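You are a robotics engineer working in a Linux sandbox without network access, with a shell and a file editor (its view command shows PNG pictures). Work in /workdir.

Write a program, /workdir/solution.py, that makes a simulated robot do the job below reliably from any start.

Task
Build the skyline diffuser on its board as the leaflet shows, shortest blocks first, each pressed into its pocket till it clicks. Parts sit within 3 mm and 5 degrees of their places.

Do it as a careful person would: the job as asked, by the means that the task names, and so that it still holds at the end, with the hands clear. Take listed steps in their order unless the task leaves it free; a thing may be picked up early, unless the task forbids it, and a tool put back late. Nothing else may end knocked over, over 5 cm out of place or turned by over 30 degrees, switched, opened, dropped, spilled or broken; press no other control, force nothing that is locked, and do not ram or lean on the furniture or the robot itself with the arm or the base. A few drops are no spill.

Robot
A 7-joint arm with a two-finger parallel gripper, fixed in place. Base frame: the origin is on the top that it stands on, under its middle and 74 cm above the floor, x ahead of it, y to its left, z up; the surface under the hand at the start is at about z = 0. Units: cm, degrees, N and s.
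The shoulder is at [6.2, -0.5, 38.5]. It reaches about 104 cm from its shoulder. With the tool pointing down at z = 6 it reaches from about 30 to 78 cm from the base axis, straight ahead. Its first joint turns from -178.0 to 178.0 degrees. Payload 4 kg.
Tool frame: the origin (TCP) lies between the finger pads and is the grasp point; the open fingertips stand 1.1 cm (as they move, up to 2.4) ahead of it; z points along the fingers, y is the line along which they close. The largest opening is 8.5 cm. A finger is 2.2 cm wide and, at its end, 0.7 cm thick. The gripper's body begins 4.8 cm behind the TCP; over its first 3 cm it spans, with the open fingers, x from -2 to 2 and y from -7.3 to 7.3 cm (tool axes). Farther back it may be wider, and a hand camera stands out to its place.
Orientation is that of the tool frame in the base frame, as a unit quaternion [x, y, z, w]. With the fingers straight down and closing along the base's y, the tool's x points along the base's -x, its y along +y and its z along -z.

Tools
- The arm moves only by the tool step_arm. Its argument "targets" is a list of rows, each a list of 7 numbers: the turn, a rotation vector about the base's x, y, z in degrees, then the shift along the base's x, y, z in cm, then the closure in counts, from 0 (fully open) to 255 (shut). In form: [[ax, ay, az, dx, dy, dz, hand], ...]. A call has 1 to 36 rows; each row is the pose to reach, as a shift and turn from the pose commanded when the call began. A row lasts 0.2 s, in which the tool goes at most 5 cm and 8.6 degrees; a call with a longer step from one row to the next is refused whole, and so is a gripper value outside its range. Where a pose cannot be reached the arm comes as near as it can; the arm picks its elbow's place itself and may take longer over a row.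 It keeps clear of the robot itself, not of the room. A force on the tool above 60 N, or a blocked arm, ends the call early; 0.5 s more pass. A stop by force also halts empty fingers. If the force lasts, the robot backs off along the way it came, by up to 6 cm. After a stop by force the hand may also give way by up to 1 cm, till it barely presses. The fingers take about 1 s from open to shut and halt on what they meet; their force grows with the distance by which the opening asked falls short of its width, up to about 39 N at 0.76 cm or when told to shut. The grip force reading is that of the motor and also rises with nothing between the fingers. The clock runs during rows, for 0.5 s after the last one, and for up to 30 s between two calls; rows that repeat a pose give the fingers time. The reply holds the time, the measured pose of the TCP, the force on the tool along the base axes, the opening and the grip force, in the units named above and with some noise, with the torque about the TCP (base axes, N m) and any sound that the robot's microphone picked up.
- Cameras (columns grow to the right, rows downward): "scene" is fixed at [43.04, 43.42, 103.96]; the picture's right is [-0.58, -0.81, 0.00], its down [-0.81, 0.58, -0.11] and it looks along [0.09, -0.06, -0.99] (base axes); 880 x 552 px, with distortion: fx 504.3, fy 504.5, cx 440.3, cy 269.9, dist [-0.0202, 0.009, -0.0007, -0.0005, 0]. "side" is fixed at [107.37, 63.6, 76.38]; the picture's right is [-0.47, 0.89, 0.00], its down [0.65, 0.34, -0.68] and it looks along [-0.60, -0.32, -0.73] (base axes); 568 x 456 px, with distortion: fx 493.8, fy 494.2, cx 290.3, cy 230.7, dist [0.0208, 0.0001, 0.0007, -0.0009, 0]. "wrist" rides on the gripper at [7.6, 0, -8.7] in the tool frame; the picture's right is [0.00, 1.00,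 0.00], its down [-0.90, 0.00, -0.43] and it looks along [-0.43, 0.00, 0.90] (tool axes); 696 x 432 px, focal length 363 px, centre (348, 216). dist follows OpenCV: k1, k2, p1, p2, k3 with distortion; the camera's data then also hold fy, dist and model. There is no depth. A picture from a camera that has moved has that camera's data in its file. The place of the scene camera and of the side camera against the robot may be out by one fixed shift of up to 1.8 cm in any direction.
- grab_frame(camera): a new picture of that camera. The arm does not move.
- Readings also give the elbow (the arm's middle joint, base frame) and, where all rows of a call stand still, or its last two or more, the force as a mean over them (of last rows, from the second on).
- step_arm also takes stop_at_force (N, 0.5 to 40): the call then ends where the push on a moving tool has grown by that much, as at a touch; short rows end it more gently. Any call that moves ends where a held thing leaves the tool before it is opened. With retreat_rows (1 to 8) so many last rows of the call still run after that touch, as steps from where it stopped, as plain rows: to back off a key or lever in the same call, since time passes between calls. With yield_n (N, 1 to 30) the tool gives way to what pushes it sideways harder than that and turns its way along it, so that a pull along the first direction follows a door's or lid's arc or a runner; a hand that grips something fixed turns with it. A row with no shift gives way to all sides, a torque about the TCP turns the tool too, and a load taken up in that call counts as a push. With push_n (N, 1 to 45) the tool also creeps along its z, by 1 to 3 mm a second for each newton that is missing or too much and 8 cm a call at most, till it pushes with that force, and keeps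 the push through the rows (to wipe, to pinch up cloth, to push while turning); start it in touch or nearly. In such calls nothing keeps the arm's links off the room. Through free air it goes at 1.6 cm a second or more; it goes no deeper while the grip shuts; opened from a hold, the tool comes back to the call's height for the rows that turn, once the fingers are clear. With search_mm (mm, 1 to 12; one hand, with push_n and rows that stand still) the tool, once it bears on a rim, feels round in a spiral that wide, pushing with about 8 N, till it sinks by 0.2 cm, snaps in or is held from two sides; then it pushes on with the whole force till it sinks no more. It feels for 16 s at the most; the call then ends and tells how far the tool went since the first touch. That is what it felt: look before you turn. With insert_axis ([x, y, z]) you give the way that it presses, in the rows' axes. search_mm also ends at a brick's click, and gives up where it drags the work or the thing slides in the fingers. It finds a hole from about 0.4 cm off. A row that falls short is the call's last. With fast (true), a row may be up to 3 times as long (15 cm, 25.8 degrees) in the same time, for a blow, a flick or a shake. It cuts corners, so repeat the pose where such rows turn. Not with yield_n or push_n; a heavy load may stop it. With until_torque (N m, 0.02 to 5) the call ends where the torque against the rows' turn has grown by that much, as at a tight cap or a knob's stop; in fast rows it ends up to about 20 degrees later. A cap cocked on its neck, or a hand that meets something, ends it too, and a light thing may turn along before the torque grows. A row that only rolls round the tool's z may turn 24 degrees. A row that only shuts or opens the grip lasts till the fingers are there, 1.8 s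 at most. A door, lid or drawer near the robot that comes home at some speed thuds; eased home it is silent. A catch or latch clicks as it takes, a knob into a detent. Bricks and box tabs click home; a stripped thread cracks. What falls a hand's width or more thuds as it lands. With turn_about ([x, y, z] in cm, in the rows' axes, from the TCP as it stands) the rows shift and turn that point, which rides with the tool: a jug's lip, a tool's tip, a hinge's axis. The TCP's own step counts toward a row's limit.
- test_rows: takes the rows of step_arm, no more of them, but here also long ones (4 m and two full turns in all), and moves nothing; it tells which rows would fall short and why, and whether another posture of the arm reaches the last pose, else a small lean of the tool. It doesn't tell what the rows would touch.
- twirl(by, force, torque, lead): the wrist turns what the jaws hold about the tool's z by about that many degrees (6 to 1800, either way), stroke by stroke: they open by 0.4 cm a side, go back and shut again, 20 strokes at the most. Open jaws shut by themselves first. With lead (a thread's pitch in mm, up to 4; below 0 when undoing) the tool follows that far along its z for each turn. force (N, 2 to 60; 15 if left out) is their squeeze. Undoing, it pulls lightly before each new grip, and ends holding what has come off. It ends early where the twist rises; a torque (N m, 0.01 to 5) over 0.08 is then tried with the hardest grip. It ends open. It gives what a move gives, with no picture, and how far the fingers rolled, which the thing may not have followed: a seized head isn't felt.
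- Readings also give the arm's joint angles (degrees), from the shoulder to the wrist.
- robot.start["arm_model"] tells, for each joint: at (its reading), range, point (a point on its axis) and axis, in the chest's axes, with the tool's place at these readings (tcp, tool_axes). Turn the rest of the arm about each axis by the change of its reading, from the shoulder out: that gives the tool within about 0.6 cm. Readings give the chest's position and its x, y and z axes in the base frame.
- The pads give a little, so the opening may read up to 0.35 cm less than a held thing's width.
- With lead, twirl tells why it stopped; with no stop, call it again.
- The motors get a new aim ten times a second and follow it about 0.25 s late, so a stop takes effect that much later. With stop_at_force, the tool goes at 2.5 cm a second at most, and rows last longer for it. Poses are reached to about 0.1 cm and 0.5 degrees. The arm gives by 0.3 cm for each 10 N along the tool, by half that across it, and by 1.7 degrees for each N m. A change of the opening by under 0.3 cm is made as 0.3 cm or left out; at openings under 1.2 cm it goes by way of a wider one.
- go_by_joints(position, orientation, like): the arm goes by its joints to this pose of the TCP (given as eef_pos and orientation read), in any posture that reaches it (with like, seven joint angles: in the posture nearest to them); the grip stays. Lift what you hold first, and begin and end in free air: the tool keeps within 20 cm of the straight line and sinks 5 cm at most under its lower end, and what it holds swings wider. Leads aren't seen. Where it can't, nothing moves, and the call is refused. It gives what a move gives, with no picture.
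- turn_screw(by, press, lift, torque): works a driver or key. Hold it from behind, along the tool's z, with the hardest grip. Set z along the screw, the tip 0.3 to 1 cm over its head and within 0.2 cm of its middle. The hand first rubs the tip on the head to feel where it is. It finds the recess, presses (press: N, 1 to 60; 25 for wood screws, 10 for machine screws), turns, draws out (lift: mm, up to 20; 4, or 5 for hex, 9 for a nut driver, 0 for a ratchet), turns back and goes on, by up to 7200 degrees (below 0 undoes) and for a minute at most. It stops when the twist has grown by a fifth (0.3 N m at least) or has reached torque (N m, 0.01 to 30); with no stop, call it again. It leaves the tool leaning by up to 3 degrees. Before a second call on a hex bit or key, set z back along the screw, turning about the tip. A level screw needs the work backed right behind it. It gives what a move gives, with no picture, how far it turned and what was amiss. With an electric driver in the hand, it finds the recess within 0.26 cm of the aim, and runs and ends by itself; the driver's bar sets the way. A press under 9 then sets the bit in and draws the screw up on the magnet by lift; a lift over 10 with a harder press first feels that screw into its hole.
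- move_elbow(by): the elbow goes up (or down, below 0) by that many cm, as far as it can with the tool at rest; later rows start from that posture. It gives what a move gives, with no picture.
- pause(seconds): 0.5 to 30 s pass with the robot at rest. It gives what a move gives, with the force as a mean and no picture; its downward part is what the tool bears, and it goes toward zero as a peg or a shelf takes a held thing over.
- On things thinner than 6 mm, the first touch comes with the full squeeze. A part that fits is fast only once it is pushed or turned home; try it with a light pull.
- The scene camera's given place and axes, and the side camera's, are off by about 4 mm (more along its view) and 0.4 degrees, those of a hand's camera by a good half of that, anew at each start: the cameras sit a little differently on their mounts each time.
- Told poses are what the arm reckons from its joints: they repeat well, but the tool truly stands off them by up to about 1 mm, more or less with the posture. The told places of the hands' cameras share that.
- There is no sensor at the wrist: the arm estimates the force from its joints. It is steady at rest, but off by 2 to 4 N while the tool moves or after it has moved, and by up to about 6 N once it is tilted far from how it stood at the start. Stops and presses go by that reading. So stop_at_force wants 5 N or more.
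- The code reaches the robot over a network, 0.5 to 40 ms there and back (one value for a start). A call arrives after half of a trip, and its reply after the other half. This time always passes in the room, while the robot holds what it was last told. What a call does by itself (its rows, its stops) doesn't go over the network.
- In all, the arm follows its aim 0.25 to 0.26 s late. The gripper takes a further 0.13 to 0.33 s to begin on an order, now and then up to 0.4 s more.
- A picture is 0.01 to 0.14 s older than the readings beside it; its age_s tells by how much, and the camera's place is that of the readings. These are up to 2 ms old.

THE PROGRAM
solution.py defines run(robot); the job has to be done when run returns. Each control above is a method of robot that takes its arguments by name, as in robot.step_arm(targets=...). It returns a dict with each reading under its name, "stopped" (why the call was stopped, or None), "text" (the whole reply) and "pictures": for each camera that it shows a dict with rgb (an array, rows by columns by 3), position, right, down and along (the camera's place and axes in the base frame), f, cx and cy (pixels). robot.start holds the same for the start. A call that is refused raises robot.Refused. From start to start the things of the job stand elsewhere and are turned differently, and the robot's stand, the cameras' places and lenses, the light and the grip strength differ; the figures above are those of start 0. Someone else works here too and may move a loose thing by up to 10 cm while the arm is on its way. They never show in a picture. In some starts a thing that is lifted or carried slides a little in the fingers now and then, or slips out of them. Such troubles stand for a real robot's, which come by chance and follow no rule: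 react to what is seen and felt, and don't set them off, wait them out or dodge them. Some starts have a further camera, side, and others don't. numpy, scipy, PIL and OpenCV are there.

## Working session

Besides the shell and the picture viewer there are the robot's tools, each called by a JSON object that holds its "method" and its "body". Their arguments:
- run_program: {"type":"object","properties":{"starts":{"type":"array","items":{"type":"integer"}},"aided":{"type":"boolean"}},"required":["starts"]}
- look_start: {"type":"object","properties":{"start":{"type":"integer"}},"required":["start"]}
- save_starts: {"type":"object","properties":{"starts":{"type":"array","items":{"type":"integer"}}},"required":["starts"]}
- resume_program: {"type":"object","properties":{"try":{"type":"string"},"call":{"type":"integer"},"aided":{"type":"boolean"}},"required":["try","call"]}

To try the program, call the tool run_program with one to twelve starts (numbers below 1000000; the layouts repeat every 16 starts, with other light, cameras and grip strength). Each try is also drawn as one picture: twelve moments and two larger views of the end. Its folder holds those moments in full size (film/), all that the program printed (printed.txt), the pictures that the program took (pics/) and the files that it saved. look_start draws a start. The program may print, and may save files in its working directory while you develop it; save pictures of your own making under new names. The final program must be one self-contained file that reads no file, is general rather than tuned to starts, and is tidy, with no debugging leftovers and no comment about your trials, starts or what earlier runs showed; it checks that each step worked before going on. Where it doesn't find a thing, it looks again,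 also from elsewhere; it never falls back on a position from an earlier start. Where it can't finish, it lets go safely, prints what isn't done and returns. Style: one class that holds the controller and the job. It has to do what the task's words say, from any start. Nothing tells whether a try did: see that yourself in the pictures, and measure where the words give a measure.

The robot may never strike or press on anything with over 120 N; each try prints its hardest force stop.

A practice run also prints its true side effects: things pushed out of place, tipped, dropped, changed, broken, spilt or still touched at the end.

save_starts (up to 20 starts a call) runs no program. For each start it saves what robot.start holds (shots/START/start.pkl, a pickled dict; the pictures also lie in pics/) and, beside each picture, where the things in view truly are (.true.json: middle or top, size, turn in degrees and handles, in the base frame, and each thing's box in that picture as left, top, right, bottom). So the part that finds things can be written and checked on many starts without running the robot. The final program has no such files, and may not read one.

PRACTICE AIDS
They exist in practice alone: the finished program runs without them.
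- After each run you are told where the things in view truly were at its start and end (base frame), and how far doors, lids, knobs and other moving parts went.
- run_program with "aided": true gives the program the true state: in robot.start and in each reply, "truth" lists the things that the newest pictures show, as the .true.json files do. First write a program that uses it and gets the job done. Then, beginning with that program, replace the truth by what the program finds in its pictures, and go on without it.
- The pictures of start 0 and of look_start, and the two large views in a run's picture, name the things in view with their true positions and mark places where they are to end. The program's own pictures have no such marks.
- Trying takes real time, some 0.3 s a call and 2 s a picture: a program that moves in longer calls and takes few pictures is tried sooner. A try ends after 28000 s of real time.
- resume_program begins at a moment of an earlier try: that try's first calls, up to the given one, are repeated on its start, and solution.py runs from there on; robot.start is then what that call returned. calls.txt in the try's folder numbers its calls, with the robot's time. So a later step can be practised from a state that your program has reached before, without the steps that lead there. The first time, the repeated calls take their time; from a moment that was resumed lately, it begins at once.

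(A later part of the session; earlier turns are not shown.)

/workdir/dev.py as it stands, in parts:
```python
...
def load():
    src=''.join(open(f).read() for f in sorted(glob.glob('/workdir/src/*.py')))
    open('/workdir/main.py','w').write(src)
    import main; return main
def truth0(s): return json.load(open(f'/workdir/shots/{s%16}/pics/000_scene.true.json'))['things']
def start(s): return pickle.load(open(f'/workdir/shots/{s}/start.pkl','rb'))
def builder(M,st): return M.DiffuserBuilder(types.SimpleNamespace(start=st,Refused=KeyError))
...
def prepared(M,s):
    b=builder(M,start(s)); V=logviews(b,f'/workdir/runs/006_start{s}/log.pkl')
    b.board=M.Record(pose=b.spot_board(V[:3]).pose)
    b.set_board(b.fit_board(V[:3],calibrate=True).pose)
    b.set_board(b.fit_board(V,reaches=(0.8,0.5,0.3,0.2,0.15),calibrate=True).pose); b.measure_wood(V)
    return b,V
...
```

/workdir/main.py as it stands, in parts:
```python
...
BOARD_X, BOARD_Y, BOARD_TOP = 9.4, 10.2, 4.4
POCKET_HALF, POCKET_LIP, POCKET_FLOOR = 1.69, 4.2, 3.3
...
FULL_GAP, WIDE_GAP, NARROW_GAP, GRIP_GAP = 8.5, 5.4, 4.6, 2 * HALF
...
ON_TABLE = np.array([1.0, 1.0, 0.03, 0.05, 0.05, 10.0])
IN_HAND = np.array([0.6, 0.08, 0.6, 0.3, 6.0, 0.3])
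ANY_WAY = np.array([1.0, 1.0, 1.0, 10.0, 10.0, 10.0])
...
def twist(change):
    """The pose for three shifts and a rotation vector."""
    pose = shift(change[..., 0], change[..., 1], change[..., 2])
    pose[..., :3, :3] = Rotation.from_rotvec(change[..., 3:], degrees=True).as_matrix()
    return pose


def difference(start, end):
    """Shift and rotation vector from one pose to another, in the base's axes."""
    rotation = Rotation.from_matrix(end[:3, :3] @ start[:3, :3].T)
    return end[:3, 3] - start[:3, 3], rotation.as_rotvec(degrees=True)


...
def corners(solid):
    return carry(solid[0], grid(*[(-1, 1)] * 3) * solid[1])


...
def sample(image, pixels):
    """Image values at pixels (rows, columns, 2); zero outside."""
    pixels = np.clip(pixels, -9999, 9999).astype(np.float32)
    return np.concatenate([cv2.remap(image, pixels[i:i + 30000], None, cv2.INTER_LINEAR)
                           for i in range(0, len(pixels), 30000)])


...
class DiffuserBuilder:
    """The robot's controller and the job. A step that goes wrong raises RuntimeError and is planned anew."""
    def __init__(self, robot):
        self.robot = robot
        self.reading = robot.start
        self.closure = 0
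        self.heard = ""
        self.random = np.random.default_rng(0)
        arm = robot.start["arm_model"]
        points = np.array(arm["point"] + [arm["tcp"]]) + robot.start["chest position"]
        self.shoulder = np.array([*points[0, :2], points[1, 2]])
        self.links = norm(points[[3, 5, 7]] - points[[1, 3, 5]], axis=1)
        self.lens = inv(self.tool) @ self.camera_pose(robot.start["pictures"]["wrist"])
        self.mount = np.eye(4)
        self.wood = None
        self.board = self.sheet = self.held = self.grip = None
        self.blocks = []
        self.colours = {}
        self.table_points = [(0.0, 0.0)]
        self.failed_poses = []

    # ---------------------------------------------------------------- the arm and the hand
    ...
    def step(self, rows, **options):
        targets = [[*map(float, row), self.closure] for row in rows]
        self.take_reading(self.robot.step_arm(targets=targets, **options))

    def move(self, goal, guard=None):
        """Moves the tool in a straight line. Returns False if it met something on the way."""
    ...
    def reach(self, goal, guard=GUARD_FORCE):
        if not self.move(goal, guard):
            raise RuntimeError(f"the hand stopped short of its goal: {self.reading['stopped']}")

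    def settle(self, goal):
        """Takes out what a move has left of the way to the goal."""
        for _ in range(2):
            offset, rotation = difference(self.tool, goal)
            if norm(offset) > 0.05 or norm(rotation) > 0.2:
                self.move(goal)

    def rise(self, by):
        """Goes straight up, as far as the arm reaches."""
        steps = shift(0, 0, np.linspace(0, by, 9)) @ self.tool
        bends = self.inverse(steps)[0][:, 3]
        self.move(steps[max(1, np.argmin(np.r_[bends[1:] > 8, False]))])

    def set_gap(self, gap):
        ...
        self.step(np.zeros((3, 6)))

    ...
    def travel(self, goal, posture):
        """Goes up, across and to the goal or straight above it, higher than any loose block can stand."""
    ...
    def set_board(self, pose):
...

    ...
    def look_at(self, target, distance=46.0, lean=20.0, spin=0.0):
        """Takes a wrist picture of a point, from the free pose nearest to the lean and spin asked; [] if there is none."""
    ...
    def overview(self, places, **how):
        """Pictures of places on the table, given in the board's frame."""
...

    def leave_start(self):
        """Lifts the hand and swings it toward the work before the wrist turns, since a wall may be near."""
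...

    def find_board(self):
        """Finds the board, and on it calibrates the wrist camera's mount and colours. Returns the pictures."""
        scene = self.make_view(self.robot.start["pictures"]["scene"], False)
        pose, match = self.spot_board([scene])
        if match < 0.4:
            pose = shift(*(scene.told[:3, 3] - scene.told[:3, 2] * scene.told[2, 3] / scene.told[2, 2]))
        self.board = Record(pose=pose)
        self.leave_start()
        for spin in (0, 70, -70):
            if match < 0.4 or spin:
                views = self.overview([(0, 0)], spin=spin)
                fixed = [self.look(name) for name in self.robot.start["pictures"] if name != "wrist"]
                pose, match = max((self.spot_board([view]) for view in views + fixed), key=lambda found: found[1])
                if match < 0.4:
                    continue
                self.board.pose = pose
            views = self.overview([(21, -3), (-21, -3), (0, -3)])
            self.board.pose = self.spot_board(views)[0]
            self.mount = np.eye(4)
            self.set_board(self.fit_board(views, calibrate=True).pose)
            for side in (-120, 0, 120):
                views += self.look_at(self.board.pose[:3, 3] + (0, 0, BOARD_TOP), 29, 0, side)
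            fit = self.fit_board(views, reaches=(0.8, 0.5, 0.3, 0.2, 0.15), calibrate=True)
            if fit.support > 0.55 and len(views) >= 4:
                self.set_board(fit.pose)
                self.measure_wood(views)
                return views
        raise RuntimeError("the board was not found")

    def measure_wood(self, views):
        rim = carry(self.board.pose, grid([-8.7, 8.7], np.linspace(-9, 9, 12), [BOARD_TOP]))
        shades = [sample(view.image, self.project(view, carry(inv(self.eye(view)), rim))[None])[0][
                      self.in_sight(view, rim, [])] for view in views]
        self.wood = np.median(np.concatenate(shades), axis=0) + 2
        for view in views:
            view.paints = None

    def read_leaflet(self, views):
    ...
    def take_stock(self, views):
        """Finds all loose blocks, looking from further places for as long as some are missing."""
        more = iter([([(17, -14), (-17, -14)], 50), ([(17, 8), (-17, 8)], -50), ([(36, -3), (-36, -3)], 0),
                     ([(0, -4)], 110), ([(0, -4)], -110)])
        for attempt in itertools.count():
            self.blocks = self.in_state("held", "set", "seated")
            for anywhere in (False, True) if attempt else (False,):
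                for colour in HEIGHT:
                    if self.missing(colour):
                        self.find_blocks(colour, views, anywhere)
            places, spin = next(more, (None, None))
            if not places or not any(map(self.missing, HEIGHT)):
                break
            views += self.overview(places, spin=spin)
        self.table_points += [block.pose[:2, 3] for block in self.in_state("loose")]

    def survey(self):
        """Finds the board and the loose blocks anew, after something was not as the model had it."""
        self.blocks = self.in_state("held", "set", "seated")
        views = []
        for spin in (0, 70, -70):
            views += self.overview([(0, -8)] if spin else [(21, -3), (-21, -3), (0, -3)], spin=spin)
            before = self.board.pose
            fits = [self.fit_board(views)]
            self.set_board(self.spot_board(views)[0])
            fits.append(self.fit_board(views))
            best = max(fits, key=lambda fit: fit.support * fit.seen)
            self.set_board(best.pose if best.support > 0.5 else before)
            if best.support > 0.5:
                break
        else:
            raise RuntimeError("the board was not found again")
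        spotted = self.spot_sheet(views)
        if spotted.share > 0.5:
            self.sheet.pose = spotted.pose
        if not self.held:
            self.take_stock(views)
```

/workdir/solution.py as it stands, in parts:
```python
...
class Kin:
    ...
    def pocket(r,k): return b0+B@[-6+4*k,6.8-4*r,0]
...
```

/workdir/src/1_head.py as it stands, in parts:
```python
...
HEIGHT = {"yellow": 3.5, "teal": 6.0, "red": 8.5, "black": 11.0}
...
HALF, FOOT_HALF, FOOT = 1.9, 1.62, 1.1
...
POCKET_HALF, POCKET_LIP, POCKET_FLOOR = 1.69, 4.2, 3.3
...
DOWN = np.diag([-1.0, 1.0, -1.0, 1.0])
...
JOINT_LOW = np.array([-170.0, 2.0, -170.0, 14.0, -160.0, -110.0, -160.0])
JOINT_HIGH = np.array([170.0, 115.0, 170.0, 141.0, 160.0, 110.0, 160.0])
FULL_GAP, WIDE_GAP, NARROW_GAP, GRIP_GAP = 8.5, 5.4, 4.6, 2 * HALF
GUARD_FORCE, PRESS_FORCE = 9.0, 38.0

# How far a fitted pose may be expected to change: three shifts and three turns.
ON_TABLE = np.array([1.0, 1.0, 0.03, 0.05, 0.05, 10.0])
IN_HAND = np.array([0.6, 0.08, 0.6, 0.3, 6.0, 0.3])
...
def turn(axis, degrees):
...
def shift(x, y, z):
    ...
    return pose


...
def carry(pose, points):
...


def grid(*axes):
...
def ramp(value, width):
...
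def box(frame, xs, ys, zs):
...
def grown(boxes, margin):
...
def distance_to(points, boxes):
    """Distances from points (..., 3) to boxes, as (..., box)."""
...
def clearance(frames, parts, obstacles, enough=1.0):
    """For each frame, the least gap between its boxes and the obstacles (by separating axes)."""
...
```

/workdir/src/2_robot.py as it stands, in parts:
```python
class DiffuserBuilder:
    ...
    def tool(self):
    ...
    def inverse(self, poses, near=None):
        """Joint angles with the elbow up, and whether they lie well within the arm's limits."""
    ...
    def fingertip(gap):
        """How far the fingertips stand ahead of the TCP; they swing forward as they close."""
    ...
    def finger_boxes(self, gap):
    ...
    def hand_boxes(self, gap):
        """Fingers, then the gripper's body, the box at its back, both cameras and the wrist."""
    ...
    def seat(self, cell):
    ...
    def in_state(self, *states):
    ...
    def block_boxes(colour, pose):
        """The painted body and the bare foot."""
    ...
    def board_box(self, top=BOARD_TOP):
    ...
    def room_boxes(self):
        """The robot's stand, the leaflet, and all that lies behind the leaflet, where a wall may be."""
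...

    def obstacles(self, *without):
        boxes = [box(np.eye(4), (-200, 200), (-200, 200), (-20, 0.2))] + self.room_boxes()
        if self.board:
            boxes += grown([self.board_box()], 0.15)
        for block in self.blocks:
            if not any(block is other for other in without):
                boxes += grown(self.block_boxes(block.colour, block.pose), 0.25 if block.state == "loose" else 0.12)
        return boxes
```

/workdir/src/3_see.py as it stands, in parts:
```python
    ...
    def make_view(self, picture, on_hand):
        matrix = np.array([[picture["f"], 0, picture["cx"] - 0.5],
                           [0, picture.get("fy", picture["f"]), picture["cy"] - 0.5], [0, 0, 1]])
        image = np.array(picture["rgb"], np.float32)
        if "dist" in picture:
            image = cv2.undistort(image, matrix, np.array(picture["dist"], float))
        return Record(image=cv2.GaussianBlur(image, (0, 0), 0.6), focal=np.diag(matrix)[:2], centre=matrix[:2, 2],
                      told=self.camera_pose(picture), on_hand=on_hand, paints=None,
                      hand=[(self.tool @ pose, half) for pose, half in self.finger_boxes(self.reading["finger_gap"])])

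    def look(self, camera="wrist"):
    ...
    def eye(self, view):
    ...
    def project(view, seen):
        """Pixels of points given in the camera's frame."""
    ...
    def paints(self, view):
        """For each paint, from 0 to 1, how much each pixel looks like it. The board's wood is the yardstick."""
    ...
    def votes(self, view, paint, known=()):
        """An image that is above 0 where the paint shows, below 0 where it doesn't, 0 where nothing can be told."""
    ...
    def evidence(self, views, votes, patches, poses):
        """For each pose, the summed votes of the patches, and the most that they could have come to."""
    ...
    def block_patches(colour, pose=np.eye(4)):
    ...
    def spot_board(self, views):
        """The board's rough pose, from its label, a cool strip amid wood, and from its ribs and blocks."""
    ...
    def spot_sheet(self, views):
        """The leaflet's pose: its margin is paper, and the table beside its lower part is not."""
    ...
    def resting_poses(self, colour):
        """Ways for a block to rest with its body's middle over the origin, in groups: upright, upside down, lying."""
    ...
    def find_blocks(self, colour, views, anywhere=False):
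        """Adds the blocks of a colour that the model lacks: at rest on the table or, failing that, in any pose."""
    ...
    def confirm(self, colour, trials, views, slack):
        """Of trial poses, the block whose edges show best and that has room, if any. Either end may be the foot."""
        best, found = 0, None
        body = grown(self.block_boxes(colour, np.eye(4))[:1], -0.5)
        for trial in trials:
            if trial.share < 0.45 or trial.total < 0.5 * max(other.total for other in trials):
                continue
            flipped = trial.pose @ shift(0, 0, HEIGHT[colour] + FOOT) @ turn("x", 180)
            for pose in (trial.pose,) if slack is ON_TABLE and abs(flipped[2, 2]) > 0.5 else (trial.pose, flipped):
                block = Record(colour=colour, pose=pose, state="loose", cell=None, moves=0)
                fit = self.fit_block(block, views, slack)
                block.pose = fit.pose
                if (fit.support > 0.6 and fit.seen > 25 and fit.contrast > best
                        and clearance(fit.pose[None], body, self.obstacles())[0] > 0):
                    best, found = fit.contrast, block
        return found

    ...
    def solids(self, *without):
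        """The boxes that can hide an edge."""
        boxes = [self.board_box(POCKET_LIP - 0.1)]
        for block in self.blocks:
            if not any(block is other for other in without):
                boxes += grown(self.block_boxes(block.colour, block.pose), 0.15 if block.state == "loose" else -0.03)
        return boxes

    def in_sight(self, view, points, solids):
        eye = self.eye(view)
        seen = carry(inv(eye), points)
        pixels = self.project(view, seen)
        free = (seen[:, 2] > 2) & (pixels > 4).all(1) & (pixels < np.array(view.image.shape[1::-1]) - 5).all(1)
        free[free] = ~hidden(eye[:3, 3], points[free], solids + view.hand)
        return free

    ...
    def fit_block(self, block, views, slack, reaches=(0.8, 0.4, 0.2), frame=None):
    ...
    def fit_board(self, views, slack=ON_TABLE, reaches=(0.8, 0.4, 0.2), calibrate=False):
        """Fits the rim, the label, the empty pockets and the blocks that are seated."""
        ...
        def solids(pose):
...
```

```bash
cd /workdir && cat > src/5_plan.py <<'E'

    # ---------------------------------------------------------------- planning

    def grips(self, colour):
        """Tool poses in a block's frame, which lean about the line on which the fingers close, and their costs."""
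        top = HEIGHT[colour]
        deepest = top - FOOT - 0.3
        depths = np.unique(np.minimum([1.7, 2.1, 3.1, (3.1 + deepest) / 2, deepest], deepest))
        lean, depth = grid(np.arange(-180, 180, 7.5), depths).T
        level = top - depth + 1.1 * np.abs(np.sin(np.radians(lean))) + np.maximum(np.cos(np.radians(lean)), 0)
        poses = shift(0, 0, level) @ turn("y", lean) @ DOWN @ shift(0, 0, 1 - self.fingertip(GRIP_GAP))
        free = clearance(poses, self.hand_boxes(NARROW_GAP), self.block_boxes(colour, np.eye(4))) > 0.3
        return poses[free], np.interp(depth, [1.7, 2.1, 3.1, 10], [1.0, 0.2, 0, 1.0])[free]

    def rate(self, tools, *without):
        """What it costs to have the hand at each of these poses; inf where it can't go down to them."""
        flat, costs = tools.reshape(-1, 4, 4), np.full(tools.shape[:-2], np.inf)
        some = np.nonzero((flat[:, 2, 0] > -0.55) & (np.abs(flat[:, 2, 1]) < 0.6) & (flat[:, 2, 2] < 0.05))[0]
        joints, fits = self.inverse(flat[some])
        above, fits_above = self.inverse(shift(0, 0, 13) @ flat[some], joints)
        fits &= fits_above & (np.abs(above - joints).max(1) < 60)
        fits[fits] = clearance(flat[some[fits]], self.hand_boxes(NARROW_GAP), self.obstacles(*without), 0.2) > 0.1
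        some, joints, above = some[fits], joints[fits], above[fits]
        poses = flat[some]
        room = clearance(poses, self.hand_boxes(WIDE_GAP), self.room_boxes() + self.loose_boxes(*without))
        margin = np.minimum(np.minimum(joints, above) - JOINT_LOW, JOINT_HIGH - np.maximum(joints, above)).min(1)
        straight_wrist = (np.minimum(np.abs(joints), np.abs(above))[:, 5] < 12) | (joints[:, 5] * above[:, 5] < 0)
        tilt = np.degrees(np.arccos(np.clip(-poses[:, 2, 2], -1, 1)))
        costs.flat[some] = ((tilt / 40) ** 2 + 2 * np.maximum(-poses[:, 2, 0], 0) + 4 * np.abs(poses[:, 2, 1])
                            + 1.2 * (1 - room) + np.maximum(1 - margin / 12, 0) + straight_wrist
                            + np.abs(joints[:, [4, 6]]).sum(1) / 500)
        for failed in self.failed_poses:
            costs += 2.0 * (np.abs(tools - failed) / (0.3, 0.3, 0.3, 2.0) < 1).all((-1, -2))
        return costs

    def table_poses(self, block):
        """Upright and lying poses for a block, at the roomiest spots amid those where things stood on the table."""
        hull = cv2.convexHull(np.array(self.table_points, np.float32))
        spots = carry(self.board.pose, grid(np.arange(-36, 37, 2), np.arange(-30, 31, 2), [HALF]))
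        spots = spots[[cv2.pointPolygonTest(hull, tuple(spot[:2]), True) > 0.5 for spot in spots]]
        room = distance_to(spots, self.room_boxes() + self.loose_boxes(block) + [self.board_box()]).min(1)
        scores = np.minimum(room, 9) - 0.1 * np.abs(norm(spots[:, :2] - self.shoulder[:2], axis=1) - 52)
        chosen = []
        for _ in range(8):
            chosen.append(spots[np.argmax(scores)])
            scores[norm(spots - chosen[-1], axis=1) < 6] = -np.inf
        upright, _, lying = self.resting_poses(block.colour)
        poses = (shift(*np.array(chosen).T[:2], 0)[:, None] @ np.r_[upright[::2], lying[::2]]).reshape(-1, 4, 4)
        others = self.room_boxes() + self.loose_boxes(block) + [self.board_box()]
        return poses[clearance(poses, self.block_boxes(block.colour, np.eye(4)), others, 2.5) > 2]

    def free_cells(self, colour):
        filled = [block.cell for block in self.in_state("set", "seated")]
        return [cell for cell in self.colours if self.colours[cell] == colour and cell not in filled]

    def rate_seats(self, block, grips):
        """Costs of pressing a block in, by free pocket, quarter turn and grip."""
        seats = np.array([self.seat(cell) for cell in self.free_cells(block.colour)])
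        tools = seats[:, None, None] @ QUARTERS[:, None] @ grips
        off_board = norm((tools @ self.lens - self.board.pose)[..., :2, 3], axis=-1)
        return np.where(tools[..., 2, 2] < -0.55, self.rate(tools, block) + 0.04 * off_board, np.inf)

    def rate_put_downs(self, block, grips):
        """Poses on the table, and by pose, quarter turn and grip the costs of going on from there with a new grip."""
        poses = self.table_poses(block)
        second, costs = self.grips(block.colour)
        costs = costs + self.rate_seats(block, second).min((0, 1))
        second, costs = second[np.isfinite(costs)], costs[np.isfinite(costs)]
        onward = (self.rate(poses[:, None, None] @ QUARTERS[:, None] @ second, block) + costs).min((1, 2), initial=np.inf)
        poses, onward = poses[np.isfinite(onward)], onward[np.isfinite(onward)]
        if block.colour != self.colour_in_turn():
            onward += 8 * ramp(16 - self.distance_to_work(poses[:, :3, 3]), 12)
        return poses, self.rate(poses[:, None, None] @ QUARTERS[:, None] @ grips, block) + onward[:, None, None] + REGRIP

    def distance_to_work(self, points):
        work = [block for block in self.in_state("loose") if block.colour == self.colour_in_turn()]
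        return np.min([norm(points - block.pose[:3, 3], axis=1) for block in work], axis=0, initial=100)

    def rate_picks(self, block, *without):
        """A block's grips, and what it costs to take it by each and get it into its pocket."""
        grips, costs = self.grips(block.colour)
        picks = self.rate(block.pose @ QUARTERS[:, None] @ grips, block, *without) + costs
        some = np.isfinite(picks).any(0)
        grips, picks = grips[some], picks[:, some]
        onward = np.full(len(grips), np.inf)
        if block.colour == self.colour_in_turn():
            onward = self.rate_seats(block, grips).min((0, 1))
        if len(grips) and np.min(picks + onward) > picks.min() + REGRIP + 1.5:
            onward = np.minimum(onward, self.rate_put_downs(block, grips)[1].min((0, 1), initial=np.inf))
        return (QUARTERS[:, None] @ grips).reshape(-1, 4, 4), (picks + onward).ravel()

    def choose_pick(self, blocks):
        """The cheapest of these blocks to take and its grip, or None."""
        best, choice = np.inf, None
        for block in blocks:
            grips, costs = self.rate_picks(block)
            if len(costs) and costs.min() + block.moves < best:
                best, choice = costs.min() + block.moves, (block, grips[np.argmin(costs)])
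        return choice

    def blocks_in_way(self, block):
        """The fewest loose blocks that would have to go for the hand to get at this one."""
        others = [other for other in self.in_state("loose") if other is not block]
        grips, costs = self.rate_picks(block, *others)
        tools, costs = block.pose @ grips[np.isfinite(costs)], costs[np.isfinite(costs)]
        if not len(tools) or not others:
            return []
        hits = np.array([clearance(tools, self.hand_boxes(WIDE_GAP), self.block_boxes(other.colour, other.pose)) < 0.5
                         for other in others])
        best = np.argmin(costs + np.array([4 + 4 * other.moves for other in others]) @ hits)
        return [other for other, hit in zip(others, hits[:, best]) if hit]

    def opening_for(self, tool, block):
        """How wide the fingers can open there."""
        room = [clearance(tool[None], self.finger_boxes(gap), self.obstacles(block))[0] for gap in (NARROW_GAP, WIDE_GAP)]
        return WIDE_GAP if room[1] > min(room[0] - 0.05, 0.3) else NARROW_GAP
E
python - <<'E'
s=open('/workdir/src/1_head.py').read()
s=s.replace('''GUARD_FORCE, PRESS_FORCE = 9.0, 38.0
''','''GUARD_FORCE, PRESS_FORCE = 9.0, 38.0
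QUARTERS = np.array([np.linalg.matrix_power([[0, -1, 0, 0], [1, 0, 0, 0], [0, 0, 1, 0], [0, 0, 0, 1]], k) for k in range(4)])
REGRIP = 3.0
''')
open('/workdir/src/1_head.py','w').write(s)
s=open('/workdir/src/2_robot.py').read()
a=s.index("    def obstacles(self")
s=s[:a]+'''    def boxes_of(self, states, without, margin):
        return [part for block in self.in_state(*states) if not any(block is other for other in without)
                for part in grown(self.block_boxes(block.colour, block.pose), margin)]

    def loose_boxes(self, *without):
        return self.boxes_of(["loose"], without, 0.25)

    def obstacles(self, *without):
        table = [box(np.eye(4), (-200, 200), (-200, 200), (-20, 0.2))] + grown([self.board_box()], 0.15)
        return table + self.room_boxes() + self.loose_boxes(*without) + self.boxes_of(["set", "seated"], without, 0.12)
'''
open('/workdir/src/2_robot.py','w').write(s)
s=open('/workdir/src/3_see.py').read()
a=s.index("        boxes = [self.board_box(POCKET_LIP - 0.1)]"); b=s.index("    def in_sight")
s=s[:a]+'''        return ([self.board_box(POCKET_LIP - 0.1)] + self.boxes_of(["loose"], without, 0.15)
                + self.boxes_of(["held", "set", "seated"], without, -0.03))

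'''+s[b:]
open('/workdir/src/3_see.py','w').write(s)
E
cat > src/6_job.py <<'E'

    def colour_in_turn(self):
        """The shortest kind that still has a free pocket."""
        return next((colour for colour in HEIGHT if self.free_cells(colour)), None)
E
cat > t10.py <<'E'
from dev import *
M=load()
def world(s):
    b=builder(M,start(s)); T=truth0(s)
    b.board=M.Record(pose=M.shift(*T[0]['centre'][:2],0)@M.turn('z',T[0]['yaw']))
    b.colours={(i,j):{'R':'red','Y':'yellow','K':'black','T':'teal'}[c] for i,r in enumerate('RYKT TK-R KYRY YRTK'.split()) for j,c in enumerate(r) if c!='-'}
    return b,T
if __name__=='__main__':
  for s in range(16):
    T=truth0(s); print(s,[(t['name'][:4],t['centre'],t['yaw'],t['size']) for t in T if t['tilt']>45], set(t['name'] for t in T)-{'red block','teal block','black block','yellow block'})
E
python t10.py
```

```text
0 [('teal', [70.4, 32.5, 1.9], 73.0, [3.8, 3.8, 6.0]), ('teal', [26.2, 26.9, 1.9], 110.0, [3.8, 3.8, 6.0])] {'diffuser board'}
1 [('red ', [53.1, -61.6, 1.9], -98.0, [3.8, 3.8, 8.5])] {'diffuser board'}
2 [('red ', [65.1, 48.9, 1.9], -174.0, [3.8, 3.8, 8.5]), ('blac', [31.5, 26.6, 1.9], -175.0, [3.8, 3.8, 11.0])] {'diffuser board'}
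3 [] {'diffuser board'}
4 [] {'diffuser board'}
5 [('teal', [44.5, -55.5, 1.9], 138.0, [3.8, 3.8, 6.0]), ('teal', [12.1, -23.5, 1.9], -147.0, [3.8, 3.8, 6.0])] {'diffuser board'}
6 [('teal', [29.4, -10.2, 1.9], 126.0, [3.8, 3.8, 6.0])] {'diffuser board'}
7 [('teal', [10.5, -23.0, 1.9], 37.0, [3.8, 3.8, 6.0]), ('teal', [14.0, -38.1, 1.9], -39.0, [3.8, 3.8, 6.0]), ('red ', [50.0, -42.8, 1.9], -67.0, [3.8, 3.8, 8.5]), ('blac', [21.0, -31.9, 1.9], 20.0, [3.8, 3.8, 11.0])] {'diffuser board'}
8 [] {'diffuser board'}
9 [] {'diffuser board'}
10 [] {'diffuser board'}
11 [] {'diffuser board'}
12 [('blac', [47.8, -3.7, 1.9], -62.0, [3.8, 3.8, 11.0])] {'diffuser board'}
13 [] {'diffuser board'}
14 [('teal', [64.0, 5.3, 1.9], 87.0, [3.8, 3.8, 6.0])] {'diffuser board'}
15 [('teal', [36.4, -7.4, 1.9], -50.0, [3.8, 3.8, 6.0]), ('teal', [44.1, -14.1, 1.9], -109.0, [3.8, 3.8, 6.0])] {'diffuser board'}
```

```bash
cd /workdir && cat > src/6_job.py <<'E'

    # ---------------------------------------------------------------- taking a block

    def shows(self, block, view):
        """False if a block's paint is missing from where it ought to show in the picture."""
        faces = [face for face in self.block_patches(block.colour, block.pose)
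                 if face.weights[0] > 0 and (self.eye(view)[:3, 3] - face.points[0]) @ face.normals[0] > 3]
        points = np.concatenate([face.points for face in faces] + [np.zeros((0, 3))])
        points = points[self.in_sight(view, points, self.solids(block))]
        if len(points) < 20:
            return True
        pixels = self.project(view, carry(inv(self.eye(view)), points))
        return sample(self.paints(view)[block.colour], pixels[None]).mean() > 0.55

    def check_loose(self, block, views):
        """Refits the block to be taken, and makes sure that neither it nor a neighbour has been moved."""
        fit = self.fit_block(block, views, block.slack)
        near = [other for other in self.in_state("loose") if norm(other.pose[:2, 3] - block.pose[:2, 3]) < 20]
        if fit.support < 0.6 or fit.seen < 20 or not all(self.shows(other, views[-1]) for other in near):
            self.doubtful = views[-1:]
            raise RuntimeError(f"the {block.colour} block or a neighbour is not where it was")
        block.pose = fit.pose

    def clear_of(self, block, tool):
        """The tool's pose drawn up along its pads till the fingertips are above the block."""
        up = np.array([0, 0, 1]) - tool[2, 1] * tool[:3, 1]
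        top = max(corners(part)[:, 2].max() for part in self.block_boxes(block.colour, block.pose))
        tips = min(corners((tool @ pose, half))[:, 2].min() for pose, half in self.finger_boxes(WIDE_GAP))
        return shift(*up / up[2] * (top + 1.5 - tips)) @ tool

    def take(self, block, grip):
        self.attempted = block.pose @ grip
        gap = self.opening_for(block.pose @ grip, block)
        self.set_gap(gap)
        self.travel(self.clear_of(block, block.pose @ grip), self.inverse((block.pose @ grip)[None])[0][0])
        views = [self.look()]
        self.check_loose(block, views)
        self.reach(self.clear_of(block, block.pose @ grip))
        self.check_loose(block, views + [self.look()])
        self.settle(self.clear_of(block, block.pose @ grip))
        self.reach(block.pose @ grip)
        self.settle(block.pose @ grip)
        self.set_gap(0)
        if abs(self.reading["finger_gap"] - GRIP_GAP) > 0.35:
            self.set_gap(max(gap, self.reading["finger_gap"] + 0.6))
            raise RuntimeError(f"the fingers did not get hold of the {block.colour} block")
        self.held, self.grip, block.state = block, grip, "held"
        self.rise(3)

    # ---------------------------------------------------------------- placing a block

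    def check_held(self, view):
        """Measures how the block sits in the fingers, as it may have slid or turned about the pads."""
        block, pads = self.held, self.tool @ shift(0, 0, 1)
        fit = self.fit_block(block, [view], IN_HAND, frame=pads)
        if fit.support < 0.7:
            changes = grid(np.arange(-2, 2.1, 0.5), [0], np.arange(-2, 4.1, 0.5), [0], np.arange(-45, 46, 5), [0])
            poses = pads @ twist(changes) @ inv(pads) @ block.pose
            scores = self.evidence([view], [{block.colour: self.votes(view, block.colour)}],
                                   self.block_patches(block.colour), poses)[0]
            for pick in np.argsort(-scores)[:60:4]:
                block.pose = poses[pick]
                fit = max(fit, self.fit_block(block, [view], IN_HAND, frame=pads), key=lambda trial: trial.contrast)
        if fit.support > 0.5:
            self.grip = inv(fit.pose) @ self.tool
        block.pose = self.tool @ inv(self.grip)

    def check_board(self, view):
        fit = self.fit_board([view])
        if fit.support < 0.55:
            raise RuntimeError("the board is not where it was")
        self.set_board(fit.pose)

    def choose_place(self):
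        """Where the held block goes next: its pose and its pocket, or None for a place on the table."""
        block, best = self.held, (np.inf, None, None)
        if block.colour == self.colour_in_turn():
            costs = self.rate_seats(block, self.grip[None])[..., 0]
            cell, quarter = np.unravel_index(np.argmin(costs), costs.shape)
            best = costs.min(), QUARTERS[quarter], self.free_cells(block.colour)[cell]
        if best[0] > REGRIP + 1.5:
            poses, costs = self.rate_put_downs(block, self.grip[None])
            if np.min(costs, initial=np.inf) < best[0]:
                spot, quarter, _ = np.unravel_index(np.argmin(costs), costs.shape)
                best = costs.min(), poses[spot] @ QUARTERS[quarter], None
        if not np.isfinite(best[0]):
            poses = (self.table_poses(block)[:, None] @ QUARTERS).reshape(-1, 4, 4)
            best = 0, poses[np.argmin(self.rate(poses @ self.grip, block))], None
        return best[1:]

    def place(self):
        pose, cell = self.choose_place()
        goal = (self.seat(cell) @ pose if cell else pose) @ self.grip
        self.attempted = goal
        self.travel(goal, self.inverse(goal[None])[0][0])
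        view = self.look()
        self.check_held(view)
        if cell:
            self.check_board(view)
        if not np.isfinite(self.rate(((self.seat(cell) @ pose if cell else pose) @ self.grip)[None], self.held)[0]):
            self.failed_poses.append(goal)
            if sum(np.allclose(goal, failed, atol=1) for failed in self.failed_poses) < 3:
                return
        if cell:
            self.insert(cell, pose)
        else:
            self.put_down(pose, view)

    def let_go(self, state):
        block, self.held = self.held, None
        block.state = state
        self.set_gap(self.opening_for(self.tool, block))
        self.move(self.clear_of(block, self.tool))

    def put_down(self, pose, view):
        if not all(self.shows(other, view) for other in self.in_state("loose")):
            self.survey()
        self.reach(shift(0, 0, 1.5) @ pose @ self.grip)
        self.move(shift(0, 0, -0.4) @ pose @ self.grip, guard=6)
        block = self.held
        if block.pose[2, 3] > pose[2, 3] + 0.7:
            raise RuntimeError(f"the {block.colour} block met something above the table")
        self.let_go("loose")
        block.pose, block.slack, block.moves = pose, ON_TABLE, block.moves + 1

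    def insert(self, cell, quarter):
        """Lines the held block up over its pocket, lowers it between its neighbours and presses till it clicks."""
        block = self.held
        tops = [HEIGHT[other.colour] for other in self.in_state("set", "seated")
                if np.abs(np.subtract(other.cell, cell)).max() == 1]
        above = shift(0, 0, max(tops, default=FOOT) + 0.8)
        self.reach(above @ self.seat(cell) @ quarter @ self.grip)
        view = self.look()
        self.check_held(view)
        self.check_board(view)
        goal = self.seat(cell) @ quarter @ self.grip
        self.settle(above @ goal)
        self.heard = ""
        self.move(shift(0, 0, -0.2) @ goal, guard=7)
        self.step(np.zeros((15, 6)), push_n=PRESS_FORCE, search_mm=3, insert_axis=[0, 0, -1])
        if "snap" not in self.heard and block.pose[2, 3] > POCKET_FLOOR + 0.6:
            raise RuntimeError(f"the {block.colour} block did not go into its pocket")
        block.cell = cell
        self.let_go("seated" if "snap" in self.heard else "set")
        block.pose = self.seat(cell)

    # ---------------------------------------------------------------- the job

    def colour_in_turn(self):
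        """The shortest kind that still has a free pocket."""
        return next((colour for colour in HEIGHT if self.free_cells(colour)), None)

    def advance(self):
        """Takes the next step of the job."""
        if self.held:
            return self.place()
        blocks = [block for block in self.in_state("loose") if block.colour == self.colour_in_turn()]
        if not blocks:
            raise RuntimeError(f"no {self.colour_in_turn()} block is to be seen")
        choice = self.choose_pick(blocks)
        choice = choice or self.choose_pick([other for block in blocks for other in self.blocks_in_way(block)])
        if not choice:
            raise RuntimeError(f"the hand can't get at the {self.colour_in_turn()} block")
        self.take(*choice)

    def recover(self):
        if self.attempted is not None:
            self.failed_poses.append(self.attempted)
        self.attempted = None
        self.rise(6)
        self.survey()

    def build(self):
        views = self.find_board()
        self.read_leaflet(views)
        self.take_stock(views)
        mishaps, unsure = 0, False
        while self.colour_in_turn() and mishaps < 10:
            try:
                if unsure:
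                    self.recover()
                unsure = False
                self.advance()
            except (RuntimeError, self.robot.Refused) as reason:
                print(f"Looking again: {reason}.")
                mishaps, unsure = mishaps + 1, True
        self.rise(15)


def run(robot):
    DiffuserBuilder(robot).build()
E
python - <<'E'
s=open('/workdir/src/2_robot.py').read()
s=s.replace('''        self.failed_poses = []
''','''        self.attempted, self.failed_poses = None, []
        self.doubtful = []
''')
open('/workdir/src/2_robot.py','w').write(s)
s=open('/workdir/src/3_see.py').read()
s=s.replace('''state="loose", cell=None, moves=0)''','''state="loose", cell=None, slack=slack, moves=0)''')
s=s.replace('''                if (fit.support > 0.6 and fit.seen > 25 and fit.contrast > best
                        and clearance(fit.pose[None], body, self.obstacles())[0] > 0):
                    best, found = fit.contrast, block''','''                score = fit.contrast * (1.1 if fit.pose[2, 2] > 0.9 else 1)
                if fit.support > 0.6 and fit.seen > 25 and score > best and clearance(fit.pose[None], body, obstacles) > 0:
                    best, found = score, block''')
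s=s.replace('''        body = grown(self.block_boxes(colour, np.eye(4))[:1], -0.5)
''','''        body, obstacles = grown(self.block_boxes(colour, np.eye(4))[:1], -0.5), self.obstacles()
''')
open('/workdir/src/3_see.py','w').write(s)
s=open('/workdir/src/4_survey.py').read()
a=s.index("    def find_board"); b=s.index("    def measure_wood")
s=s[:a]+'''    def find_board(self):
        """Finds the board, and on it calibrates the wrist camera's mount and colours. Returns the pictures."""
        scene = self.make_view(self.robot.start["pictures"]["scene"], False)
        self.board = Record(pose=self.spot_board([scene]).pose)
        self.leave_start()
        for spin in (0, 60, -60):
            views = self.overview([(21, -3), (-21, -3), (0, -3)], spin=spin)
            spotted = self.spot_board(views)
            self.board.pose, self.mount = spotted.pose, np.eye(4)
            fit = self.fit_board(views, calibrate=True)
            if fit.support > 0.6:
                self.set_board(fit.pose)
                for side in (-120, 0, 120):
                    views += self.look_at(self.board.pose[:3, 3] + (0, 0, BOARD_TOP), 29, 0, side)
                fit = self.fit_board(views, reaches=(0.8, 0.5, 0.3, 0.2, 0.15), calibrate=True)
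            if fit.support > 0.7 and len(views) >= 4:
                self.set_board(fit.pose)
                self.measure_wood(views)
                return views
            fixed = [self.look(name) for name in self.robot.start["pictures"] if name != "wrist"]
            self.board.pose = max((self.spot_board([view]) for view in fixed), key=lambda found: found.total).pose
        raise RuntimeError("the board was not found")

'''+s[b:]
s=s.replace("                for colour in HEIGHT:\n                    if self.missing","                for colour in reversed(HEIGHT):\n                    if self.missing")
s=s.replace("self.set_board(self.spot_board(views)[0])","self.set_board(self.spot_board(views).pose)")
s=s.replace('''        self.blocks = self.in_state("held", "set", "seated")
        views = []
''','''        views, self.doubtful = self.doubtful, []
        if not self.held:
            self.set_gap(FULL_GAP)
''')
s=s.replace('''        if not self.held:
            self.take_stock(views)''','''        self.take_stock(views)''')
open('/workdir/src/4_survey.py','w').write(s)
E
cat > tail.txt <<'E'


# ================================================================ development tail (not part of the final program)
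import pickle, time, traceback
np.set_printoptions(suppress=True, precision=2, linewidth=200)
class _Rec:
    def __init__(s, robot):
        s.r = robot; s.start = robot.start; s.Refused = robot.Refused; s.log = []; s.truth = robot.start.get('truth')
    def __getattr__(s, name):
        f = getattr(s.r, name)
        def call(**kw):
            try: r = f(**kw)
            except s.Refused as e:
                s.log.append((name, kw, str(e))); print('REFUSED', name, e); raise
            d = dict(r)
            if name == 'grab_frame':
                s.truth = r.get('truth'); d['pictures'] = {c: {k: v for k, v in p.items() if k != 'rgb'} for c, p in r['pictures'].items()}
            s.log.append((name, kw, d))
            if r.get('stopped') or r.get('heard'): print(f"    [{len(s.log)}] t={r['t']} stopped={r.get('stopped')} heard={r.get('heard')} F={r['contact_force']} went={r.get('the tool went since the first touch')} z={r['eef_pos'][2]}")
            return r
        return call
def _err(b, k):
    if not b.robot.truth: return ''
    c = carry(k.pose, [(0, 0, HEIGHT[k.colour] / 2)])[0]
    T = [t for t in b.robot.truth if k.colour in t['name']]
    if not T: return 'none'
    t = min(T, key=lambda t: norm(c - t['centre']))
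    return f"err {c - t['centre']} tilt {np.degrees(np.arccos(min(1, k.pose[2, 2]))):.1f}/{t['tilt']}"
def _wrap(name, after):
    f = getattr(DiffuserBuilder, name)
    def g(s, *a, **kw):
        t = time.process_time(); r = f(s, *a, **kw); after(s, r, time.process_time() - t, *a, **kw); return r
    setattr(DiffuserBuilder, name, g)
_last = {}
def _tilt(T): return round(np.degrees(np.arccos(np.clip(-T[2, 2], -1, 1))))
_wrap('fit_block', lambda s, r, t, *a, **k: _last.update(block=r))
_wrap('fit_board', lambda s, r, t, *a, **k: _last.update(board=r))
_wrap('find_board', lambda s, r, t: print('BOARD', s.board.pose[:2, 3], np.r_[difference(np.eye(4), s.mount)], round(_last['board'].support, 2), len(r), 't', s.reading['t']))
_wrap('read_leaflet', lambda s, r, t, v: print('MAP', ''.join(s.colours.get((i, j), '-')[0] for i in range(4) for j in range(4)), s.sheet.pose[:2, 3], len(v)))
_wrap('take_stock', lambda s, r, t, v: print('STOCK', len(s.blocks), 'views', len(v), f'cpu {t:.0f}', [(k.colour[0], k.pose[:3, 3].round(1).tolist(), round(k.pose[2, 2], 1)) for k in s.in_state('loose') if k.pose[2, 2] < .9 or k.slack is ANY_WAY], 't', s.reading['t']))
_wrap('choose_pick', lambda s, r, t, b: print('PICK', r and (r[0].colour, r[0].pose[:2, 3], 'tilt', _tilt(r[0].pose @ r[1]), 'lean', _tilt(r[1])), f'cpu {t:.1f} [{len(s.robot.log)}] t', s.reading['t']))
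_wrap('choose_place', lambda s, r, t: print('  PLACE', r[1] or (r[0][:3, 3], r[0][2, 2]), f'cpu {t:.1f}'))
_wrap('check_loose', lambda s, r, t, k, v: print(f"  loose {_last['block'].support:.2f}/{_last['block'].seen}", _err(s, k)))
_ch = DiffuserBuilder.check_held
def _check_held(s, view):
    g = s.grip; _ch(s, view); d = np.r_[difference(shift(0, 0, -1) @ inv(g) @ g @ shift(0, 0, 1), shift(0, 0, -1) @ inv(s.grip) @ g @ shift(0, 0, 1))]
    print(f"  held {_last['block'].support:.2f}/{_last['block'].seen} moved {d}", _err(s, s.held))
DiffuserBuilder.check_held = _check_held
_cb = DiffuserBuilder.check_board
def _check_board(s, view):
    p = s.board.pose
    try: _cb(s, view)
    finally: print(f"  board {_last['board'].support:.2f}/{_last['board'].seen} moved {np.r_[difference(p, s.board.pose)][[0, 1, 5]]}")
DiffuserBuilder.check_board = _check_board
_lg = DiffuserBuilder.let_go
def _let_go(s, state):
    k = s.held
    if k.cell: print('  ->', state, 'off seat', (inv(s.seat(k.cell)) @ k.pose)[:3, 3])
    _lg(s, state)
DiffuserBuilder.let_go = _let_go
def run(robot):
    rec = _Rec(robot); b = DiffuserBuilder(rec)
    try: b.build()
    except Exception: traceback.print_exc(file=__import__('sys').stdout)
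    print('END t', b.reading['t'], 'calls', len(rec.log), 'seated', len(b.in_state('seated')))
    pickle.dump((dict(robot.start), rec.log), open('log.pkl', 'wb'))
E
cat > mk.sh <<'E'
#!/bin/bash
cd /workdir; cat src/*.py > main.py
if [ "$1" = final ]; then cp main.py solution.py; else cat main.py tail.txt > solution.py; fi
python -c "import solution" && wc -l solution.py
E
chmod +x mk.sh; ./mk.sh
cat > t10.py <<'E'
from dev import *
M=load()
for s in (0,2,12,13,14):
    b,V=prepared(M,s); b.sheet=b.spot_sheet(V)
    b.colours={(i,j):{'R':'red','Y':'yellow','K':'black','T':'teal'}[c] for i,r in enumerate('RYKT TK-R KYRY YRTK'.split()) for j,c in enumerate(r) if c!='-'}
    for c in reversed(M.HEIGHT): b.find_blocks(c,V)
    b.table_points+=[k.pose[:2,3] for k in b.blocks]
    out=plan_through(M,b); print(s,out)
E
cat >> dev.py <<'E'
def tl(T): return round(np.degrees(np.arccos(np.clip(-T[2,2],-1,1))))
def plan_through(M,b):
    out=''
    for _ in range(30):
        col=b.colour_in_turn()
        if not col: break
        t=time.time(); B=[k for k in b.in_state('loose') if k.colour==col]
        ch=b.choose_pick(B) or b.choose_pick([o for k in B for o in b.blocks_in_way(k)])
        if not ch: return out+f' STUCK {col} {[(k.pose[:2,3].round(),k.pose[:3,2].round(1)) for k in B]}'
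        k,g=ch; out+=f' {k.colour[0]}{tl(k.pose@g)}'; b.held,b.grip,k.state=k,g,'held'
        pose,cell=b.choose_place(); b.held=None
        if cell: k.state='seated'; k.cell=cell; k.pose=b.seat(cell); out+=f'>{tl(g)}'
        else: k.state='loose'; k.pose=pose; k.moves+=1; out+=f'>T{"u" if pose[2,2]>.5 else "l"}{tl(pose@g)}'
        if time.time()-t>2: out+=f'({time.time()-t:.0f}s)'
    return out
E
python t10.py
```

```text
1259 solution.py
0  y0>0 y0>0 y0>0 y38>38 t0>0 t0>Tl0 t60>30 b15>Tu15 t23>Tu68 t0>0 r0>0 r0>0 r0>0 r15>15 b0>0 b0>0 b8>8 b0>0
2  y0>0 y0>0 y15>15 y30>30 t8>8 t0>0 t0>0 r0>0 r8>8 r0>0 r15>Tl15 r60>30 b15>15 b8>8 b8>8 b7>Tl8 b60>30
12  y8>8 y0>0 y0>0 y8>8 t0>0 t0>0 t8>8 r0>0 r8>8 r15>15 r23>23 b0>0 b0>0 b7>8 b60>30
13  y0>0 y7>8 y22>23 y7>8 t0>0 t0>0 t7>8 r0>0 r0>0 r15>15 r15>15 b0>0 b0>0 b8>8 b0>0
14  y0>0 y7>8 y15>15 y22>23 t0>0 t7>8 t23>Tl23 t60>30 r0>0 r0>0 r15>15 r30>30 b0>0 b0>0 b0>0 b15>15
```

{"method": "run_program", "body": {"starts": [13], "aided": true}}

```text
start 13: the program ran to its end; ended at 803 s after 404 calls; force stops 0; side effects: none; picture: runs/008_start13/film.png
truly, at the start (base frame, cm): diffuser board middle [61.3, -8.3, 2.2], turned -169.0 degrees; yellow block middle [55.0, 9.0, 1.8], turned -114.0 degrees; yellow block middle [86.4, 9.5, 1.8], turned 147.0 degrees; yellow block middle [35.4, 2.2, 1.8], turned 153.0 degrees; yellow block middle [76.0, -18.5, 1.8], turned -179.0 degrees; teal block middle [76.3, 2.0, 3.0], turned 166.0 degrees; teal block middle [38.5, -8.8, 3.0], turned -142.0 degrees; teal block middle [40.7, -15.9, 3.0], turned 172.0 degrees; red block middle [65.0, 9.5, 4.3], turned -160.0 degrees; red block middle [83.3, 0.2, 4.3], turned -171.0 degrees; red block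 middle [44.1, 2.9, 4.3], turned -175.0 degrees; red block middle [82.8, -17.4, 4.3], turned -170.0 degrees; black block middle [38.0, 9.1, 5.5], turned 169.0 degrees; black block middle [78.1, -8.6, 5.5], turned -176.0 degrees; black block middle [44.7, -7.9, 5.5], turned -176.0 degrees; black block middle [34.7, -15.2, 5.5], turned -172.0 degrees
truly, at the end (base frame, cm): diffuser board middle [60.1, -8.5, 2.2], turned -170.0 degrees; yellow block middle [54.0, -8.4, 5.1], turned -80.0 degrees; yellow block middle [61.9, -7.0, 5.1], turned 100.0 degrees; yellow block middle [65.1, -2.3, 5.1], turned 10.0 degrees; yellow block middle [63.3, -14.8, 5.1], turned -80.0 degrees; teal block middle [57.3, -3.7, 6.3], turned 100.0 degrees; teal block middle [55.4, -16.3, 6.3], turned -169.0 degrees; teal block middle [66.6, -10.2, 6.3], turned -80.0 degrees; red block middle [58.0, -7.7, 7.7], turned 100.0 degrees; red block middle [61.2, -3.1, 7.7], turned -170.0 degrees; red block middle [54.7, -12.3, 7.7], turned -169.0 degrees; red block middle [67.3, -14.1, 7.7], turned -79.0 degrees; black block middle [59.4, -15.5, 8.9], turned -79.0 degrees; black block middle [62.6, -10.9, 8.8], turned -170.0 degrees; black block middle [53.3, -4.4, 8.9], turned -169.0 degrees; black block middle [65.8, -6.2, 8.9], turned 101.0 degrees
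0 stopped=stopped in row 20: the force on the tool changed by as much as was asked; the commanded pose now lies on the row's line, as far along as the tool got heard=None F=[0.6, -2.4, 0.9] went=None z=13.5
  -> set off seat [-0.03 -0.03  0.05]
PICK ('black', array([37.92,  8.99]), 'tilt', 0, 'lean', 0) cpu 0.1 [326] t 644.1
  loose 1.00/106 err [-0.16 -0.14 -0.05] tilt 0.0/0
  loose 0.98/221 err [-0.15 -0.12 -0.09] tilt 0.0/0
  PLACE (0, 2) cpu 0.0
  held 0.92/111 moved [-0.24 -0.02 -0.1   0.64  0.45  0.09] err [ 0.02 -0.29 -0.09] tilt 0.6/0
  board 0.88/350 moved [0.03 0.02 0.06]
  held 0.94/111 moved [ 0.   -0.01 -0.02 -0.01 -0.    0.12] err [-0.06 -0.25 -0.04] tilt 0.3/1
  board 0.83/365 moved [ 0.01 -0.01  0.  ]
  -> set off seat [0.06 0.06 0.  ]
PICK ('black', array([78.1 , -8.79]), 'tilt', 8, 'lean', 8) cpu 0.1 [351] t 699.0
  loose 0.97/106 err [-0.15 -0.18 -0.05] tilt 0.0/0
  loose 0.98/212 err [-0.16 -0.18 -0.1 ] tilt 0.0/0
  PLACE (1, 1) cpu 0.0
  held 0.93/107 moved [-0.01  0.08 -0.09  0.57  0.21  0.15] err [-0.16 -0.11 -0.05] tilt 0.8/1
  board 0.90/433 moved [-0.06  0.02  0.03]
  held 0.90/107 moved [-0.01  0.03  0.    0.01 -0.12  0.13] err [-0.13 -0.18 -0.12] tilt 0.1/0
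  board 0.90/431 moved [ 0.01 -0.02  0.03]
    [374] t=732.1 stopped=stopped in row 26: the force on the tool changed by as much as was asked; the commanded pose now lies on the row's line, as far along as the tool got heard=None F=[0.5, -0.4, -1.1] went=None z=14.21
    [375] t=743.5 stopped=stopped in row 15: it sank and bears again, or is held from two sides; the commanded pose is now the measured one heard=snap F=[-0.5, 0.7, 1.5] went=[-0.07, -0.01, -1.82] z=11.76
  -> seated off seat [-0.28 -0.11 -1.82]
PICK ('black', array([ 34.54, -15.32]), 'tilt', 0, 'lean', 0) cpu 0.0 [377] t 746.1
  loose 0.96/115 err [-0.18 -0.13 -0.05] tilt 0.0/0
  loose 0.97/230 err [-0.2  -0.13 -0.09] tilt 0.0/0
  PLACE (2, 0) cpu 0.0
  held 0.95/108 moved [ 0.09  0.03 -0.08  0.39  0.15 -0.09] err [-0.04  0.   -0.02] tilt 0.6/1
  board 0.86/460 moved [-0.03  0.03 -0.38]
  held 0.94/108 moved [-0.01  0.02 -0.    0.19 -0.01 -0.06] err [-0.04  0.05 -0.03] tilt 0.3/1
  board 0.85/464 moved [ 0.02  0.01 -0.03]
    [400] t=780.2 stopped=stopped in row 26: the force on the tool changed by as much as was asked; the commanded pose now lies on the row's line, as far along as the tool got heard=None F=[-0.4, -0.9, -0.3] went=None z=14.06
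  -> set off seat [-0.1  -0.04 -0.08]
END t 802.9 calls 404 seated 7
```

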